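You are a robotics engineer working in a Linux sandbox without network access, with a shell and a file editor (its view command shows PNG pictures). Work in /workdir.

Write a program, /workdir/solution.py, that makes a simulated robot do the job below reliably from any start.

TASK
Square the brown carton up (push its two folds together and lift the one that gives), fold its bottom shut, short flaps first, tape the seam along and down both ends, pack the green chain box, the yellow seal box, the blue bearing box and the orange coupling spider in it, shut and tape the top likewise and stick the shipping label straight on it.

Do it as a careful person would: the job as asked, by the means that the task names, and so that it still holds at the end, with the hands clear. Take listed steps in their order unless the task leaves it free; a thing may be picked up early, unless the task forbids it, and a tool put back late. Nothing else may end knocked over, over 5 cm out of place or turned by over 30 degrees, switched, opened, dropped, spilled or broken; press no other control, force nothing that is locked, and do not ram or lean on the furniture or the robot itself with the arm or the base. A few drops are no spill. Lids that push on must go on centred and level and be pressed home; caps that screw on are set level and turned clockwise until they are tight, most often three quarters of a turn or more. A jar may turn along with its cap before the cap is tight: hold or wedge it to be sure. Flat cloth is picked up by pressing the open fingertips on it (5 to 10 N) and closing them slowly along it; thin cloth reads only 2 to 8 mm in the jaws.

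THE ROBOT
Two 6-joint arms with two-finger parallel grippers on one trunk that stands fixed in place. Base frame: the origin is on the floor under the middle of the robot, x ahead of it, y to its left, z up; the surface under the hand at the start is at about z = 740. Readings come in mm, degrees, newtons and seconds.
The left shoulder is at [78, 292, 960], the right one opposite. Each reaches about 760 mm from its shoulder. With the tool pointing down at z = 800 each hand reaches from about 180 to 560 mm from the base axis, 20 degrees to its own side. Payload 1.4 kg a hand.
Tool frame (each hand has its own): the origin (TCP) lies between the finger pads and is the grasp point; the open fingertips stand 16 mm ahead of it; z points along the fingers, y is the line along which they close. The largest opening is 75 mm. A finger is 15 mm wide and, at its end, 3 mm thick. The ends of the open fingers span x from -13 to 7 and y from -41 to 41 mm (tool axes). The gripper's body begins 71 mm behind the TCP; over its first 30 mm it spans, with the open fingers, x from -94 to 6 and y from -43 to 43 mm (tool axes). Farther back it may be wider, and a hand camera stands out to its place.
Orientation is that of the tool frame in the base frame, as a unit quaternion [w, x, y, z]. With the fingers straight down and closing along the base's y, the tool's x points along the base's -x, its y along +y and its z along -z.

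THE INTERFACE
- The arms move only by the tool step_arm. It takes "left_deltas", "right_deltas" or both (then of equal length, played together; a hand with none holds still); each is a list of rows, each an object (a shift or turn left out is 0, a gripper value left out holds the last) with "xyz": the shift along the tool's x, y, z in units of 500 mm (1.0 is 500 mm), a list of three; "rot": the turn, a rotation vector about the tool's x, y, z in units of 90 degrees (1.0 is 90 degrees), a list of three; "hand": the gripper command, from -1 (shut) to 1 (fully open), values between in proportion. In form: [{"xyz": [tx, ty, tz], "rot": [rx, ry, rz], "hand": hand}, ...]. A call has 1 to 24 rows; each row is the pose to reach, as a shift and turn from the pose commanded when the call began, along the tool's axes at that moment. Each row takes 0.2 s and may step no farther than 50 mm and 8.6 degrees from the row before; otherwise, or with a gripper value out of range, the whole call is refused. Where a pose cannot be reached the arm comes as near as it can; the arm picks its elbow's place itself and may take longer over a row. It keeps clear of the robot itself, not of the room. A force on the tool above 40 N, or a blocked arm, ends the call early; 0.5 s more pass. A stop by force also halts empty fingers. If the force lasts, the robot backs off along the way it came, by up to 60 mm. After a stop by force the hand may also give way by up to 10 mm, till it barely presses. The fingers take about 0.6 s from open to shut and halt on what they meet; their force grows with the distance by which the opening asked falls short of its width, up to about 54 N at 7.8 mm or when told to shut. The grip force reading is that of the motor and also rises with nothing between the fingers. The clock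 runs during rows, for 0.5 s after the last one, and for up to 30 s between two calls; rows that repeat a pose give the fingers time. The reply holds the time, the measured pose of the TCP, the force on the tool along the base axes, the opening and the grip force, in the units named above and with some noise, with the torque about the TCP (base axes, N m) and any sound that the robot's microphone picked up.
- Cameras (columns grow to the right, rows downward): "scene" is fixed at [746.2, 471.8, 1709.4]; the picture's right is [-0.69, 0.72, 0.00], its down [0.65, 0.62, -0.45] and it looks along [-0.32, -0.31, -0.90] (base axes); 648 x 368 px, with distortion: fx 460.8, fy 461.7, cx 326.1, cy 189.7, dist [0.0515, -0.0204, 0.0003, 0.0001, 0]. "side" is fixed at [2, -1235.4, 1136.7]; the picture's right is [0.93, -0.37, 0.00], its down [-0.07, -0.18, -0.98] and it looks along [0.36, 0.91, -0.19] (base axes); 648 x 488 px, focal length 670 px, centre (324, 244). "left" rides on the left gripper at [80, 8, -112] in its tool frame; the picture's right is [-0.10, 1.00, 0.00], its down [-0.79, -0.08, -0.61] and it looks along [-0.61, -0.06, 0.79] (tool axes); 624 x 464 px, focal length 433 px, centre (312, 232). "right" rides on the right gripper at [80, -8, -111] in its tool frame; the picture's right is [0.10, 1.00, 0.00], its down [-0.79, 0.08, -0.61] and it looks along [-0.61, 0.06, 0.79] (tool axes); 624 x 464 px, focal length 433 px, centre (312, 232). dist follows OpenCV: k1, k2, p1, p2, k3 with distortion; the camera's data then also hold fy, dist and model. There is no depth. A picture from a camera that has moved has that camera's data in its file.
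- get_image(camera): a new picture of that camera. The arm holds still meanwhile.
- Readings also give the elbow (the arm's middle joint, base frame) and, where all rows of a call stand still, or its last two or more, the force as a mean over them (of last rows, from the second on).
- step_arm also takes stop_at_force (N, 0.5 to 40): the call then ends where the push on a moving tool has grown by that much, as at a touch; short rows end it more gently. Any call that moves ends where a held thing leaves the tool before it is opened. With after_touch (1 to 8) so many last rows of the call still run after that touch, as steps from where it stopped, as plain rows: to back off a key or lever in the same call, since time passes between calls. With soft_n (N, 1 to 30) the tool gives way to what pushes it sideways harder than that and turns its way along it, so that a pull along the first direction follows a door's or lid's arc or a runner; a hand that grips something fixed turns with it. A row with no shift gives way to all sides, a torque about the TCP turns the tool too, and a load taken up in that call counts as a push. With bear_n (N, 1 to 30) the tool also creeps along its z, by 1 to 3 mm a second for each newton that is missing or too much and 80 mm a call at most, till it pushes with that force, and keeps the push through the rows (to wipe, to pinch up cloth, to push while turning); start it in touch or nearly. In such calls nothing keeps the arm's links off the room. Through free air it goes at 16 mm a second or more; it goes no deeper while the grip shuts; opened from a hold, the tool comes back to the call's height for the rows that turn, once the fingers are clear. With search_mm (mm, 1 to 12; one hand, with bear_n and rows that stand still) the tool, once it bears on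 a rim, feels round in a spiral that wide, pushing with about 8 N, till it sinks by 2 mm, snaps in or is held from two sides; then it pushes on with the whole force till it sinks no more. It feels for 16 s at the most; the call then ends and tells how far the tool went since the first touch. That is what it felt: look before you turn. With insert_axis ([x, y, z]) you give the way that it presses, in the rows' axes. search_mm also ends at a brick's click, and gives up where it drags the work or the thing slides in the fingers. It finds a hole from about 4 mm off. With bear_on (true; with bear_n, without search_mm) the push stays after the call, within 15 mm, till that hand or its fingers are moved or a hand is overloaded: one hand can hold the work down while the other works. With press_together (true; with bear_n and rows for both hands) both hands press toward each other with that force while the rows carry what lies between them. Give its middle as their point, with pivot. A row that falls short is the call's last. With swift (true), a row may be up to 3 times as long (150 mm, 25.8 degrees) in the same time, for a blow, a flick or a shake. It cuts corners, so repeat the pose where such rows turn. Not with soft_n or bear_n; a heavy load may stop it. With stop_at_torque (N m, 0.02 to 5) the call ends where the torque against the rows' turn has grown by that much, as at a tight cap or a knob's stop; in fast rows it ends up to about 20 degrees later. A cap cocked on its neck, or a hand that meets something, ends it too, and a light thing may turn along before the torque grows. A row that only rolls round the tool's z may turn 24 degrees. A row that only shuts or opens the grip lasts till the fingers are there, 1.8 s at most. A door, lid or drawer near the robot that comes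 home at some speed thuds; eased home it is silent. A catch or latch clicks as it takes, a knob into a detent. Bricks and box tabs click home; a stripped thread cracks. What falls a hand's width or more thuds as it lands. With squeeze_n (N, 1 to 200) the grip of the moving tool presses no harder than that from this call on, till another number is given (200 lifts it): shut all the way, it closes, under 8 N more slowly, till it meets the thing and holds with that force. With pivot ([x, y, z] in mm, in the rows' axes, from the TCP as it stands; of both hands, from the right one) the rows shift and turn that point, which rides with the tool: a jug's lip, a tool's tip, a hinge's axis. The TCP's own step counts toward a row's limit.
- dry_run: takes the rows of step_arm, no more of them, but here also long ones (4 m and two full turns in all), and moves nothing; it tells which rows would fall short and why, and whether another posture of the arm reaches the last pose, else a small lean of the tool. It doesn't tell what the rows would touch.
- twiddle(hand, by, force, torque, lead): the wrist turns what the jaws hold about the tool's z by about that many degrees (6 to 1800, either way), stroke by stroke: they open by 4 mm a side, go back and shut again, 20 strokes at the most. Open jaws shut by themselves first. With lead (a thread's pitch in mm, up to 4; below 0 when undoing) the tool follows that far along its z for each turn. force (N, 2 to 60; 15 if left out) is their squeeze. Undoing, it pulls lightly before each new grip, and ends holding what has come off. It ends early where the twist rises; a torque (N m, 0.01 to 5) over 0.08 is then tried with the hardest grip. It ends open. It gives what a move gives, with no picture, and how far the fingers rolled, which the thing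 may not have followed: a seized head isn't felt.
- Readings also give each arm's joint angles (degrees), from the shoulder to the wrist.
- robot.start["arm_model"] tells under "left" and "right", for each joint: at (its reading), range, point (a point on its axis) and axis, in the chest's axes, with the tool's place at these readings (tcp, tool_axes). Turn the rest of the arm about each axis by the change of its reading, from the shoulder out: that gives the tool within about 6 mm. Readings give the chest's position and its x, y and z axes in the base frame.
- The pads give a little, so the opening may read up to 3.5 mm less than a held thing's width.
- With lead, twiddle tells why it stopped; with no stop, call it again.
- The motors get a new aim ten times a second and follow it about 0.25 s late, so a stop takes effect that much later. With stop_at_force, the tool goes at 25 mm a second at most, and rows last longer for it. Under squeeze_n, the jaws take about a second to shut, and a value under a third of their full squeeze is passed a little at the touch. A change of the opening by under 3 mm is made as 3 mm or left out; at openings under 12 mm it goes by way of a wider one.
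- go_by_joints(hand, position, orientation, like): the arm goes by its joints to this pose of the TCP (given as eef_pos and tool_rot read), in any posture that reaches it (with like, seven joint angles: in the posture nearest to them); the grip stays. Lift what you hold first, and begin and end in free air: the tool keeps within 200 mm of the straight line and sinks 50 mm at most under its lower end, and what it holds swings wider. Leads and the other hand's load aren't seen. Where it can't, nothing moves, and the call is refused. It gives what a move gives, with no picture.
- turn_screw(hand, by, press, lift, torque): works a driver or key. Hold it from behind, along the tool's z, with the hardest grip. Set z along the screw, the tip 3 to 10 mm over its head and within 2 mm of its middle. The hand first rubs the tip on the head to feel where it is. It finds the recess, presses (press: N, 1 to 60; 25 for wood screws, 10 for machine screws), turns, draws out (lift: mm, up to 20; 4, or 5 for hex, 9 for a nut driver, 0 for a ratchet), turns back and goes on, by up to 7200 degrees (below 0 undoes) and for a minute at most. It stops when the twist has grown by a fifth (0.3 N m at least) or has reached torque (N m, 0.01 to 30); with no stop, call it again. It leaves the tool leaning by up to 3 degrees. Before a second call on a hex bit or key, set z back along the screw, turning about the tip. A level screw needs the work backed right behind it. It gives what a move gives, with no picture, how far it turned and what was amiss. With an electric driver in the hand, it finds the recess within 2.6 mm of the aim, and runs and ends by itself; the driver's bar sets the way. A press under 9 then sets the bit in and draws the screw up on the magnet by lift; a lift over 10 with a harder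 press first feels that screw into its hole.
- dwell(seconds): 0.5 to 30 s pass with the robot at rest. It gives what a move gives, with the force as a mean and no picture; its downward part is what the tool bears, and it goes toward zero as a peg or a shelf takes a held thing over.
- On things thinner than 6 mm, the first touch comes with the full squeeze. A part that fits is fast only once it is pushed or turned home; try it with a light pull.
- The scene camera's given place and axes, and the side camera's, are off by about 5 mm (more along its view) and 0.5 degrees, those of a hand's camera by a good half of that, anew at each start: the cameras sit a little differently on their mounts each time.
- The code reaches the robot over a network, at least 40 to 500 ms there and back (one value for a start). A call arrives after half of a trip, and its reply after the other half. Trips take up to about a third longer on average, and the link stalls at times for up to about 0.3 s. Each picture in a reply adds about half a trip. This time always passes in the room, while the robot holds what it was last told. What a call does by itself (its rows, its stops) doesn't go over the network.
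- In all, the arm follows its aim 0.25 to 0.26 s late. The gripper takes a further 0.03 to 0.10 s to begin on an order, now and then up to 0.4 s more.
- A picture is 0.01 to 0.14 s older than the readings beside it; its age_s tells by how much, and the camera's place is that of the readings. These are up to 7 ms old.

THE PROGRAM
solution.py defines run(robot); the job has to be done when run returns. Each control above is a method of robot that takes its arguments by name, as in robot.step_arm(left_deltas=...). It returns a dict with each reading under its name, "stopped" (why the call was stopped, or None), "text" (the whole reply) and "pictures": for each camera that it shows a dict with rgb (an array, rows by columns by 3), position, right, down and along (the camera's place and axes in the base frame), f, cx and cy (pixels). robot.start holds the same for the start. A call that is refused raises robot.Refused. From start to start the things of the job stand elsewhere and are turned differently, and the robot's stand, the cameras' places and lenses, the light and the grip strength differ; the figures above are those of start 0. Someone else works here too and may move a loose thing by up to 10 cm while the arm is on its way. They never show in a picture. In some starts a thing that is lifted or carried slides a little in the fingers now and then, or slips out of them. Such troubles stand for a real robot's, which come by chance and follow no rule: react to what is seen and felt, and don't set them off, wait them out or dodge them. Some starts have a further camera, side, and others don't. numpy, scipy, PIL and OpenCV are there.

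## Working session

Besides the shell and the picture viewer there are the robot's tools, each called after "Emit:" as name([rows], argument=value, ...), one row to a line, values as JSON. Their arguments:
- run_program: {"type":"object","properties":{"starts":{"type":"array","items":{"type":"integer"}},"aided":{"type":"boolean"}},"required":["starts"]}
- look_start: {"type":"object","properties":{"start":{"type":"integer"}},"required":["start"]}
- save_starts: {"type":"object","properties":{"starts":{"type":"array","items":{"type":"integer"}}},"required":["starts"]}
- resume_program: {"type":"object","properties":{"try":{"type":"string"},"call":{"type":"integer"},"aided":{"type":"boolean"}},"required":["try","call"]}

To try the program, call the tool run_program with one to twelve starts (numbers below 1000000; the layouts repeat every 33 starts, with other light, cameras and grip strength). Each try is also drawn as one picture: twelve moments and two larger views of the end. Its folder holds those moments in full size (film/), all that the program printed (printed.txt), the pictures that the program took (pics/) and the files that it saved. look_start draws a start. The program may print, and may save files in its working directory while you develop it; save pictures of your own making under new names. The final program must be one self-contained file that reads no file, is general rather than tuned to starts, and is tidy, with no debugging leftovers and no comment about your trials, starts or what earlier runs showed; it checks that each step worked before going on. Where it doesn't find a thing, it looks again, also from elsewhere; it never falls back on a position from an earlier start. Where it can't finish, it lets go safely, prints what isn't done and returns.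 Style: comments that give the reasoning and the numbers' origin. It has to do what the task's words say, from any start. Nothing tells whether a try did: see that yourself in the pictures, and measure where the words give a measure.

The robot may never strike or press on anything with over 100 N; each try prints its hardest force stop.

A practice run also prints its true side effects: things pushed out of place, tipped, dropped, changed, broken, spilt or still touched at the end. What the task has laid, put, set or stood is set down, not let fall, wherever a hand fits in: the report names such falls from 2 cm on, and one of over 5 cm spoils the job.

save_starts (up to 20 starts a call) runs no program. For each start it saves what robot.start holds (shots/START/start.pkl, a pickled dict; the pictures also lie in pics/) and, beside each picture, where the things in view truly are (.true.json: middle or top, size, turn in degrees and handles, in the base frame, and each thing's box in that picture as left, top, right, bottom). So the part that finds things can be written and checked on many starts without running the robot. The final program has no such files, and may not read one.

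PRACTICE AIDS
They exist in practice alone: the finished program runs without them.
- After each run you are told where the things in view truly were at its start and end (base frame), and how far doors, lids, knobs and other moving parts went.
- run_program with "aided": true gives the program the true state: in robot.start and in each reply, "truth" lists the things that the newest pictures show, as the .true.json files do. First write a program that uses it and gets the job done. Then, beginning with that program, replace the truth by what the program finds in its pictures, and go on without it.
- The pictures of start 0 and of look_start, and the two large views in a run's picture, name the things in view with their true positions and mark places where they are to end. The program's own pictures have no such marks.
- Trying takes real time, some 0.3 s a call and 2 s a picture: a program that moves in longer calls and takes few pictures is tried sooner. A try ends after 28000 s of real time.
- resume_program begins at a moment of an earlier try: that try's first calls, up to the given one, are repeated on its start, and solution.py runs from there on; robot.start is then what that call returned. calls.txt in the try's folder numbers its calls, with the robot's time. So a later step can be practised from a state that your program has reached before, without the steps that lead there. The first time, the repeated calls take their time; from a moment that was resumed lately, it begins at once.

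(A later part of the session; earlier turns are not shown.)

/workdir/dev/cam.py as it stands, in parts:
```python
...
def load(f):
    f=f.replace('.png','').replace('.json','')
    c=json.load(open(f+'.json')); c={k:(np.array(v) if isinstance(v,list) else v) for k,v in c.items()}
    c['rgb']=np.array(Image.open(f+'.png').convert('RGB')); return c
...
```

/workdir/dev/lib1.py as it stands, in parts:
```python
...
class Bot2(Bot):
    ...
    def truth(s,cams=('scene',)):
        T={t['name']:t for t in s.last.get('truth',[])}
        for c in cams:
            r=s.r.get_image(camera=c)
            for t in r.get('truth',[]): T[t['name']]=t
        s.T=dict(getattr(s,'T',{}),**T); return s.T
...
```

View /tmp/m.png

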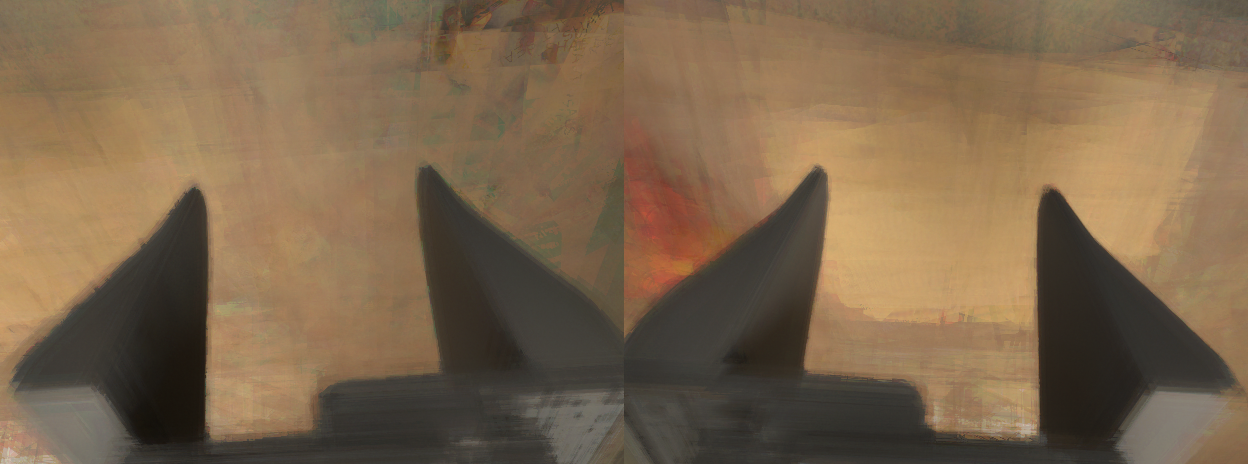

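```bash
mkdir -p /workdir/src; cd /workdir; cat > src/a_base.py <<'E'
"""Erect a flat carton, tape its bottom, pack it, tape its top and label it.

Lengths are in mm, angles in degrees, forces in N, all in the robot's base frame.
"""
import math

import cv2
import numpy as np
from scipy.optimize import least_squares
from scipy.spatial.transform import Rotation

X, Y, Z = np.eye(3)
TABLE = 740.0


class Trouble(Exception):
    """A step did not work and could not be made to."""


# ------------------------------------------------------------------ geometry

def vec(*numbers):
    return np.array(numbers, float)


def unit(v):
    v = np.asarray(v, float)
    return v / np.linalg.norm(v, axis=-1, keepdims=True)


def norm(v):
    return np.linalg.norm(v, axis=-1)


def sin(degrees):
    return np.sin(np.radians(degrees))


def cos(degrees):
    return np.cos(np.radians(degrees))


def wrap(degrees, period=360):
    return (degrees + period / 2) % period - period / 2


def heading(degrees):
    return vec(cos(degrees), sin(degrees), 0)


def bearing(v):
    return math.degrees(math.atan2(v[1], v[0]))


def turn(rotvec):
    """Matrix of a rotation vector given in degrees."""
    return Rotation.from_rotvec(np.radians(rotvec)).as_matrix()


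def rotvec(R):
    return np.degrees(Rotation.from_matrix(R).as_rotvec())


def frame(z, x=None, y=None):
    """Axes (as columns) with this z and with x or y as near to the given one as can be."""
    z = unit(z)
    if x is None:
        x = np.cross(y, z)
    x = unit(x - z * (x @ z))
    return np.column_stack([x, np.cross(z, x), z])


class Box:
    """An obstacle: middle, half sizes and turn about the vertical."""

    def __init__(self, middle, half, yaw=0.0):
        self.middle, self.half, self.R = vec(*middle), vec(*half), turn(Z * yaw)

    def distance(self, points):
        d = np.abs((points - self.middle) @ self.R) - self.half
        return norm(np.maximum(d, 0)) + np.minimum(d.max(-1), 0)

E
cat > src/b_arm.py <<'E'

# ---------------------------------------------------------------------- arms

# Link lengths and joint ranges as robot.start["arm_model"] gives them (its third joint is fixed).
UPPER_ARM, FOREARM, FOREARM_BEND = 264.0, math.hypot(245, 60), math.degrees(math.atan2(60, 245))
RANGE = vec([-148, 173], [-88, 118], [2, 175], [-88, 88], [2, 178], [-118, 118])
JOINTS = [0, 1, 3, 4, 5, 6]
# N m per radian that each joint gives way, from the lag of the readings under known loads.
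STIFFNESS = vec(270, 220, 220, 12.3, 12.3, 11)
FINGERTIP = vec(1, 0, 16)


def hand_balls(opening):
    """Balls (x, y, z, radius; tool frame) that cover the fingers, the gripper's body and its camera."""
    w = opening / 2
    fingers = [(x, side * (w + y), z, r) for side in (-1, 1)
               for x, y, z, r in ((0, 2, 8, 8), (-8, 5, -14, 16), (-22, 8, -42, 26), (-62, 8, -54, 24))]
    return vec(*fingers, (-22, 0, -88, 40), (-66, 0, -88, 40), (-44, 0, -135, 33),
               (20, 0, -124, 13), (48, 0, -120, 13), (82, 0, -114, 24))


class Arm:
    """One arm's kinematics and state. Joint angles are the true ones: reading plus offset."""

    def __init__(self, name):
        self.name = name
        self.side = 1 if name == 'left' else -1
        self.base = vec(60, 300 * self.side, 960)
        self.offset = np.zeros(6)
        self.mount = np.zeros(6)
        self.load = np.zeros((0, 4))
        self.reading = self.aim = self.force = None
        self.opening = 75.0

    @property
    def q(self):
        return self.reading + self.offset

    @property
    def pose(self):
        return self.fk(self.q)

    @property
    def tip(self):
        p, R = self.pose
        return p + R @ FINGERTIP

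    def fk(self, q, links=False):
        """TCP and tool axes for any number of postures; with links, also balls that cover the arm."""
        q = np.moveaxis(np.asarray(q, float), -1, 0)[..., None]
        azimuth, yaw, roll = -self.side * q[0], -self.side * (90 - q[4]), -self.side * q[5]
        out, across = cos(azimuth) * X + sin(azimuth) * Y, cos(azimuth) * Y - sin(azimuth) * X

        def lean(angle):
            return sin(angle) * out + cos(angle) * Z

        shoulder = self.base + 20 * out
        elbow = shoulder + UPPER_ARM * lean(q[1])
        pitch_joint = elbow + FOREARM * lean(q[1] + q[2] - FOREARM_BEND)
        ahead, under = lean(q[1] + q[2] + q[3]), lean(q[1] + q[2] + q[3] + 90)
        wrist = pitch_joint + 74 * ahead
        z = cos(yaw) * ahead + sin(yaw) * across
        x = cos(roll) * under + sin(roll) * np.cross(z, under)
        p, R = wrist + 166.3 * z + 44 * x, np.stack([x, np.cross(z, x), z], -1)
        if not links:
            return p, R
        knee = elbow + 60 * lean(q[1] + q[2] - 90)
        balls = [shoulder + (elbow - shoulder) * t for t in (0, .25, .5, .75, 1)]
        balls += [knee + (pitch_joint - knee) * t for t in (0, .25, .5, .75, 1)] + [wrist, wrist - 45 * under]
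        return p, R, np.stack(balls, -2)

    def ik(self, p, R):
        """Posture for a pose, and how many degrees it has to spare (below 0: out of reach)."""
        x, y, z = R[..., 0], R[..., 1], R[..., 2]
        w = p - 166.3 * z - 44 * x - self.base
        azimuth = np.arctan2(w[..., 1], w[..., 0])
        c, s = np.cos(azimuth), np.sin(azimuth)
        yaw = np.arcsin(np.clip(z[..., 1] * c - z[..., 0] * s, -1, 1))
        dip = np.arctan2(-z[..., 2], z[..., 0] * c + z[..., 1] * s)
        under = -np.stack([c * np.sin(dip), s * np.sin(dip), np.cos(dip)], -1)
        roll = np.arctan2(-(under * y).sum(-1), (under * x).sum(-1))
        a, b = norm(w[..., :2]) - 20 - 74 * np.cos(dip), w[..., 2] + 74 * np.sin(dip)
        span = np.hypot(a, b)
        bend = np.arccos(np.clip((span ** 2 - UPPER_ARM ** 2 - FOREARM ** 2) / (2 * UPPER_ARM * FOREARM), -1, 1))
        lift = np.arctan2(a, b) - np.arctan2(FOREARM * np.sin(bend), UPPER_ARM + FOREARM * np.cos(bend))
        elbow = bend + math.radians(FOREARM_BEND)
        q = np.degrees(np.stack([-self.side * azimuth, lift, elbow, dip - lift - elbow + np.pi / 2,
                                 np.pi / 2 + self.side * yaw, -self.side * roll], -1))
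        spare = np.minimum(q - RANGE[:, 0], RANGE[:, 1] - q).min(-1)
        return q, np.minimum(spare, UPPER_ARM + FOREARM - span)

    def give(self, q, point, force):
        """How far the joints give way when the hand pushes with this force at this point."""
        p, R = self.fk(q + np.vstack([np.zeros(6), np.eye(6) * 0.01]))
        moved = p + R @ (R[0].T @ (point - p[0]))
        lever = (moved[1:] - moved[0]) / math.radians(0.01) / 1000
        return np.degrees(lever @ force / STIFFNESS)

    def balls(self, q, opening=None):
        """Centres and radii of balls that cover the arm, the hand and what it holds."""
        p, R, links = self.fk(q, links=True)
        hand = np.vstack([hand_balls(self.opening if opening is None else opening), self.load])
        centres = p[..., None, :] + hand[:, :3] @ np.swapaxes(R, -1, -2)
        return np.concatenate([links, centres], -2), np.r_[[42] * 5, [38] * 5, 35, 35, hand[:, 3]]

    def camera(self, q, mount=None):
        """Place and axes (right, down, along) of the hand's camera."""
        mount = self.mount if mount is None else mount
        p, R = self.fk(q)
        axes = frame(vec(-.607, -.061 * self.side, .792), x=vec(-.1 * self.side, .995, 0))
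        return p + R @ (vec(80, 8 * self.side, -111.5) + mount[:3]), R @ turn(mount[3:]) @ axes

E
cat > src/c_rig.py <<'E'

# -------------------------------------------------------------------- motion

class Aim:
    """Where a hand is to be, its opening, and the forces that it is to exert there as (point, force)."""

    def __init__(self, p, R, opening=None, pushes=()):
        self.p, self.R, self.opening, self.pushes = p, R, opening, list(pushes)


def at_tip(tip, R, opening=None, force=None):
    return Aim(tip - R @ FINGERTIP, R, opening, [] if force is None else [(tip, force)])


class Rig:
    """Both arms: their readings, straight moves, and planned moves that keep clear of things."""

    # The plate and the mast of the robot's own stand.
    STAND = [Box((0, 0, 800), (135, 400, 100)), Box((-110, 0, 1200), (60, 60, 400))]

    def __init__(self, robot):
        self.robot = robot
        self.left, self.right = self.arms = Arm('left'), Arm('right')
        self.things = {}
        self.heard = []
        self.random = np.random.default_rng(0)
        self.read(robot.start)
        self.resync(self.arms)

    def other(self, arm):
        return self.right if arm is self.left else self.left

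    def read(self, reply):
        self.reply = reply
        for arm in self.arms:
            arm.reading = vec(*reply[arm.name + '_joint angles'])[JOINTS]
            w, x, y, z = reply[arm.name + '_tool_rot']
            arm.read_pose = vec(*reply[arm.name + '_eef_pos']), Rotation.from_quat([x, y, z, w]).as_matrix()
            arm.force = vec(*reply[arm.name + '_force'])
            arm.opening = reply[arm.name + '_grip_width']
        if reply.get('heard'):
            self.heard.append(str(reply['heard']))
        return reply

    def resync(self, arms):
        for arm in arms:
            arm.aim = arm.read_pose

    def command(self, arm, aim):
        """The pose to ask for, so that the soft arm truly gets to the aim and pushes as told."""
        q, spare = arm.ik(aim.p, aim.R)
        if spare < -12:
            raise Trouble(f'the {arm.name} hand cannot reach {np.round(aim.p)}')
        give = sum((arm.give(q, point, force) for point, force in aim.pushes), np.zeros(6))
        return arm.fk(np.clip(q + give - arm.offset, RANGE[:, 0] + 1, RANGE[:, 1] - 1)) + (aim.opening,)

    def move(self, aims, step=25.0, hold=0, **options):
        """Straight moves through each hand's aims, in step with each other. True if nothing stopped them."""
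        aims = {arm: way if isinstance(way, list) else [way] for arm, way in aims.items()}
        return self.play({arm: [self.command(arm, aim) for aim in way] for arm, way in aims.items()},
                         step, hold, **options)

    def play(self, poses, step=25.0, hold=0, **options):
        """Cut commanded poses into rows of `step` mm at most (8 degrees per 40 mm) and send them."""
        rows, last = {arm: [] for arm in poses}, {arm: arm.aim for arm in poses}
        for stage in zip(*poses.values()):
            legs = {arm: (*last[arm], p - last[arm][0], rotvec(last[arm][1].T @ R), opening)
                    for arm, (p, R, opening) in zip(poses, stage)}
            count = max(1, *(math.ceil(max(norm(leg[2]) / step, norm(leg[3]) / min(8, step / 2)))
                             for leg in legs.values()))
            for arm, (p, R, shift, spin, opening) in legs.items():
                rows[arm] += [(p + shift * k / count, R @ turn(spin * k / count), opening)
                              for k in range(1, count + 1)]
                last[arm] = rows[arm][-1][:2]
        for way in rows.values():
            way += way[-1:] * hold
        for first in range(0, len(next(iter(rows.values()))), 24):
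            deltas = {}
            for arm, way in rows.items():
                p0, R0 = arm.aim
                deltas[arm.name + '_deltas'] = [
                    {'xyz': ((p - p0) @ R0 / 500).tolist(), 'rot': (rotvec(R0.T @ R) / 90).tolist(),
                     **({} if opening is None else {'hand': float(np.clip(opening / 37.5 - 1, -1, 1))})}
                    for p, R, opening in way[first:first + 24]]
                arm.aim = way[first:first + 24][-1][:2]
            reply = self.read(self.robot.step_arm(**deltas, **options))
            short = [arm for arm in rows if any(key.startswith(arm.name + ' hand out of reach') for key in reply)]
            if reply['stopped'] or short:
                # After a stop the robot takes both hands' measured poses as the commanded ones.
                self.resync(self.arms if reply['stopped'] else short)
                return False
        return True

    def grip(self, arm, opening, **options):
        return self.play({arm: [(*arm.aim, opening)]}, hold=3, **options)

    def shift(self, shifts, step=25.0, **options):
        """Move hands by so much from where they are commanded."""
        return self.play({arm: [(arm.aim[0] + d, arm.aim[1], None)] for arm, d in shifts.items()}, step, **options)

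    def relax(self, *arms):
        """Take the push out of hands that press on something, leaving them where they are."""
        self.play({arm: [(*arm.read_pose, None)] for arm in arms}, step=15)

    def wait(self, seconds):
        self.read(self.robot.dwell(seconds=seconds))

    def clearance(self, arm, q, opening=None, ignore=(), partner=None):
        """Least gap between the arm in postures q and the table, the things, the stand and the other arm."""
        centres, radii = arm.balls(q, opening)
        gap = (centres[..., 2] - TABLE - radii).min(-1)
        for box in self.STAND + [box for name, box in self.things.items() if name not in ignore]:
            gap = np.minimum(gap, (box.distance(centres[..., 2:, :]) - radii[2:]).min(-1))
        other = self.other(arm)
        theirs, their_radii = other.balls(other.q if partner is None else partner)
        squared = ((centres ** 2).sum(-1)[..., None] + (theirs ** 2).sum(-1)[..., None, :]
                   - 2 * centres @ np.swapaxes(theirs, -1, -2))
        gap = np.minimum(gap, (np.sqrt(np.maximum(squared, 0)) - radii[:, None] - their_radii).min((-1, -2)))
        own = norm(centres[..., 12:, None, :] - centres[..., None, :4, :]) - radii[12:, None] - radii[:4]
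        return np.minimum(gap, own.min((-1, -2)))

    def route(self, arm, goal, opening, margin=25.0):
        """Corners of a way through joint space; the margin shrinks toward ends that have less."""
        start = arm.q
        ends = self.clearance(arm, np.array([start, goal]), opening)
        t = np.linspace(0, 1, 14)[:, None]

        def free(corners):
            q = corners[:, :-1, None] + t * np.diff(corners, axis=1)[:, :, None]
            q = q.reshape(len(corners), -1, 6)
            p = arm.fk(q)[0]
            need = np.minimum(margin, np.minimum(ends[0] - 3 + 0.15 * norm(p - p[:, :1]),
                                                 ends[1] - 3 + 0.15 * norm(p - p[:, -1:])))
            return (self.clearance(arm, q, opening) >= need).all(1)

        if free(np.array([[start, (start + goal) / 2, goal]]))[0]:
            return [goal]
        for spread, count in ((10, 1), (20, 1), (15, 2), (30, 1), (25, 2), (40, 2), (25, 3), (40, 3)):
            share = np.linspace(0, 1, count + 2)[:, None]
            corners = np.repeat((start + share * (goal - start))[None], 150, 0)
            noise = self.random.normal(0, spread, (150, 1, 6)) + self.random.normal(0, spread / 2, (150, count, 6))
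            corners[:, 1:-1] = np.clip(corners[:, 1:-1] + noise, RANGE[:, 0] + 8, RANGE[:, 1] - 8)
            corners[:, 1:-1, 2] = np.minimum(corners[:, 1:-1, 2], 165)
            corners[:, 1:-1, 2] = np.maximum(corners[:, 1:-1, 2], 30)
            good = corners[free(corners)]
            if len(good):
                return list(good[np.abs(np.diff(good, axis=1)).max(-1).sum(-1).argmin()][1:])
        return None

    def go(self, arm, goal, opening=None, step=42.0):
        """Bring a hand through free air to an aim or a posture."""
        if isinstance(goal, Aim):
            opening, final = goal.opening, self.command(arm, goal)
            goal = arm.ik(goal.p, goal.R)[0]
        else:
            final = arm.fk(goal - arm.offset) + (opening,)
        for _ in range(3):
            corners = self.route(arm, goal, max(arm.opening, opening or 0))
            if corners is None:
                raise Trouble(f'no free way for the {arm.name} arm')
            poses, q = [], arm.q
            for corner in corners:
                p, R = arm.fk(np.linspace(q, corner, 20))
                length = max(norm(np.diff(p, axis=0)).sum() / step,
                             norm(rotvec(np.swapaxes(R[:-1], 1, 2) @ R[1:])).sum() / 7)
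                for posture in np.linspace(q, corner, math.ceil(length * 1.1) + 1)[1:]:
                    poses.append(arm.fk(posture - arm.offset) + (opening,))
                q = corner
            if self.play({arm: poses[:-1] + [final]}, step=48):
                return
        raise Trouble(f'the {arm.name} arm was stopped on its way')

E
cat > src/z_dev.py <<'E'

import pickle,os
np.set_printoptions(precision=1,suppress=True,linewidth=200)
LOG=open('log.txt','w')
def P(*a): print(*a,file=LOG,flush=True)
class Counted:
    def __init__(s,r,n=0): s._r=r; s.n=n; s.start=r.start; s.Refused=r.Refused; s.truth={t['name']:t for t in r.start.get('truth',[])}; s.fresh=dict(s.truth); s.shots=[]
    def __getattr__(s,k):
        f=getattr(s._r,k)
        def g(**a):
            s.n+=1; r=f(**a); T={t['name']:t for t in r.get('truth',[])}
            if k!='get_image' and 'left_eef_pos' in r:
                ex={k_[:40]:v for k_,v in r.items() if not k_.startswith(('left_','right_','chest','left joints','right joints','hardest','stops so')) and k_ not in('time_s','text','pictures','truth','stopped')}
                with open('trace.txt','a') as f_: print(s.n,round(r['time_s']),k[:4],*[f"{h[0].upper()}{np.round(r[h+'_eef_pos']).astype(int)} F{np.round(r[h+'_force']).astype(int)} g{r[h+'_grip_width']:.0f}" for h in('left','right')],r.get('stopped') or '',ex or '',file=f_)
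                if r.get('stopped') or ex: P(' !',s.n,(r.get('stopped') or '')[:90],str(ex or '')[:160])
            if k=='get_image':
                with open('shots.pkl','ab') as f_: pickle.dump((s.n,a['camera'],{k_:v for k_,v in r.items() if k_!='text'}),f_)
            s.truth.update(T); s.fresh=dict(s.fresh,**T) if k=='get_image' else T
            return r
        return g
E
cat > dev/t_fk.py <<'E'
import pickle
exec(open('src/a_base.py').read()+open('src/b_arm.py').read())
np.set_printoptions(precision=2,suppress=True)
E=[]
for s in range(33):
    st=pickle.load(open(f'shots/{s}/start.pkl','rb'))
    for h in('left','right'):
        a=Arm(h); q=vec(*st[h+'_joint angles'])[JOINTS]; p,R=a.fk(q); w,x,y,z=st[h+'_tool_rot']; Rr=Rotation.from_quat([x,y,z,w]).as_matrix()
        c,C=a.camera(q); pc=st['pictures'][h]; Cr=np.column_stack([pc['right'],pc['down'],pc['along']])
        E.append(np.r_[R.T@(st[h+'_eef_pos']-p),rotvec(R.T@Rr),abs(a.ik(p,R)[0]-q).max(),Rr.T@(pc['position']-vec(*st[h+'_eef_pos'])),rotvec((R.T@C).T@(Rr.T@Cr))])
E=np.array(E)
for k in(0,1): print(E[k::2].mean(0),'\n',E[k::2].std(0))
E
python3 dev/t_fk.py
```

```text
[  -0.12   -0.03   -0.03    0.01   -0.01    0.      0.     79.62    7.69
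 -111.23   -0.13    0.1    -0.09] 
 [0.23 0.2  0.21 0.06 0.06 0.06 0.   0.27 0.19 0.24 0.06 0.07 0.08]
[   0.01   -0.06   -0.04   -0.01   -0.01   -0.      0.     80.09   -8.28
 -111.98   -0.15   -0.1     0.15] 
 [0.2  0.18 0.21 0.06 0.05 0.08 0.   0.16 0.16 0.13 0.06 0.06 0.07]
```

```bash
cd /workdir && ls
```

```text
__pycache__
dev
pics
runs
shots
solution.py
src
start0
```

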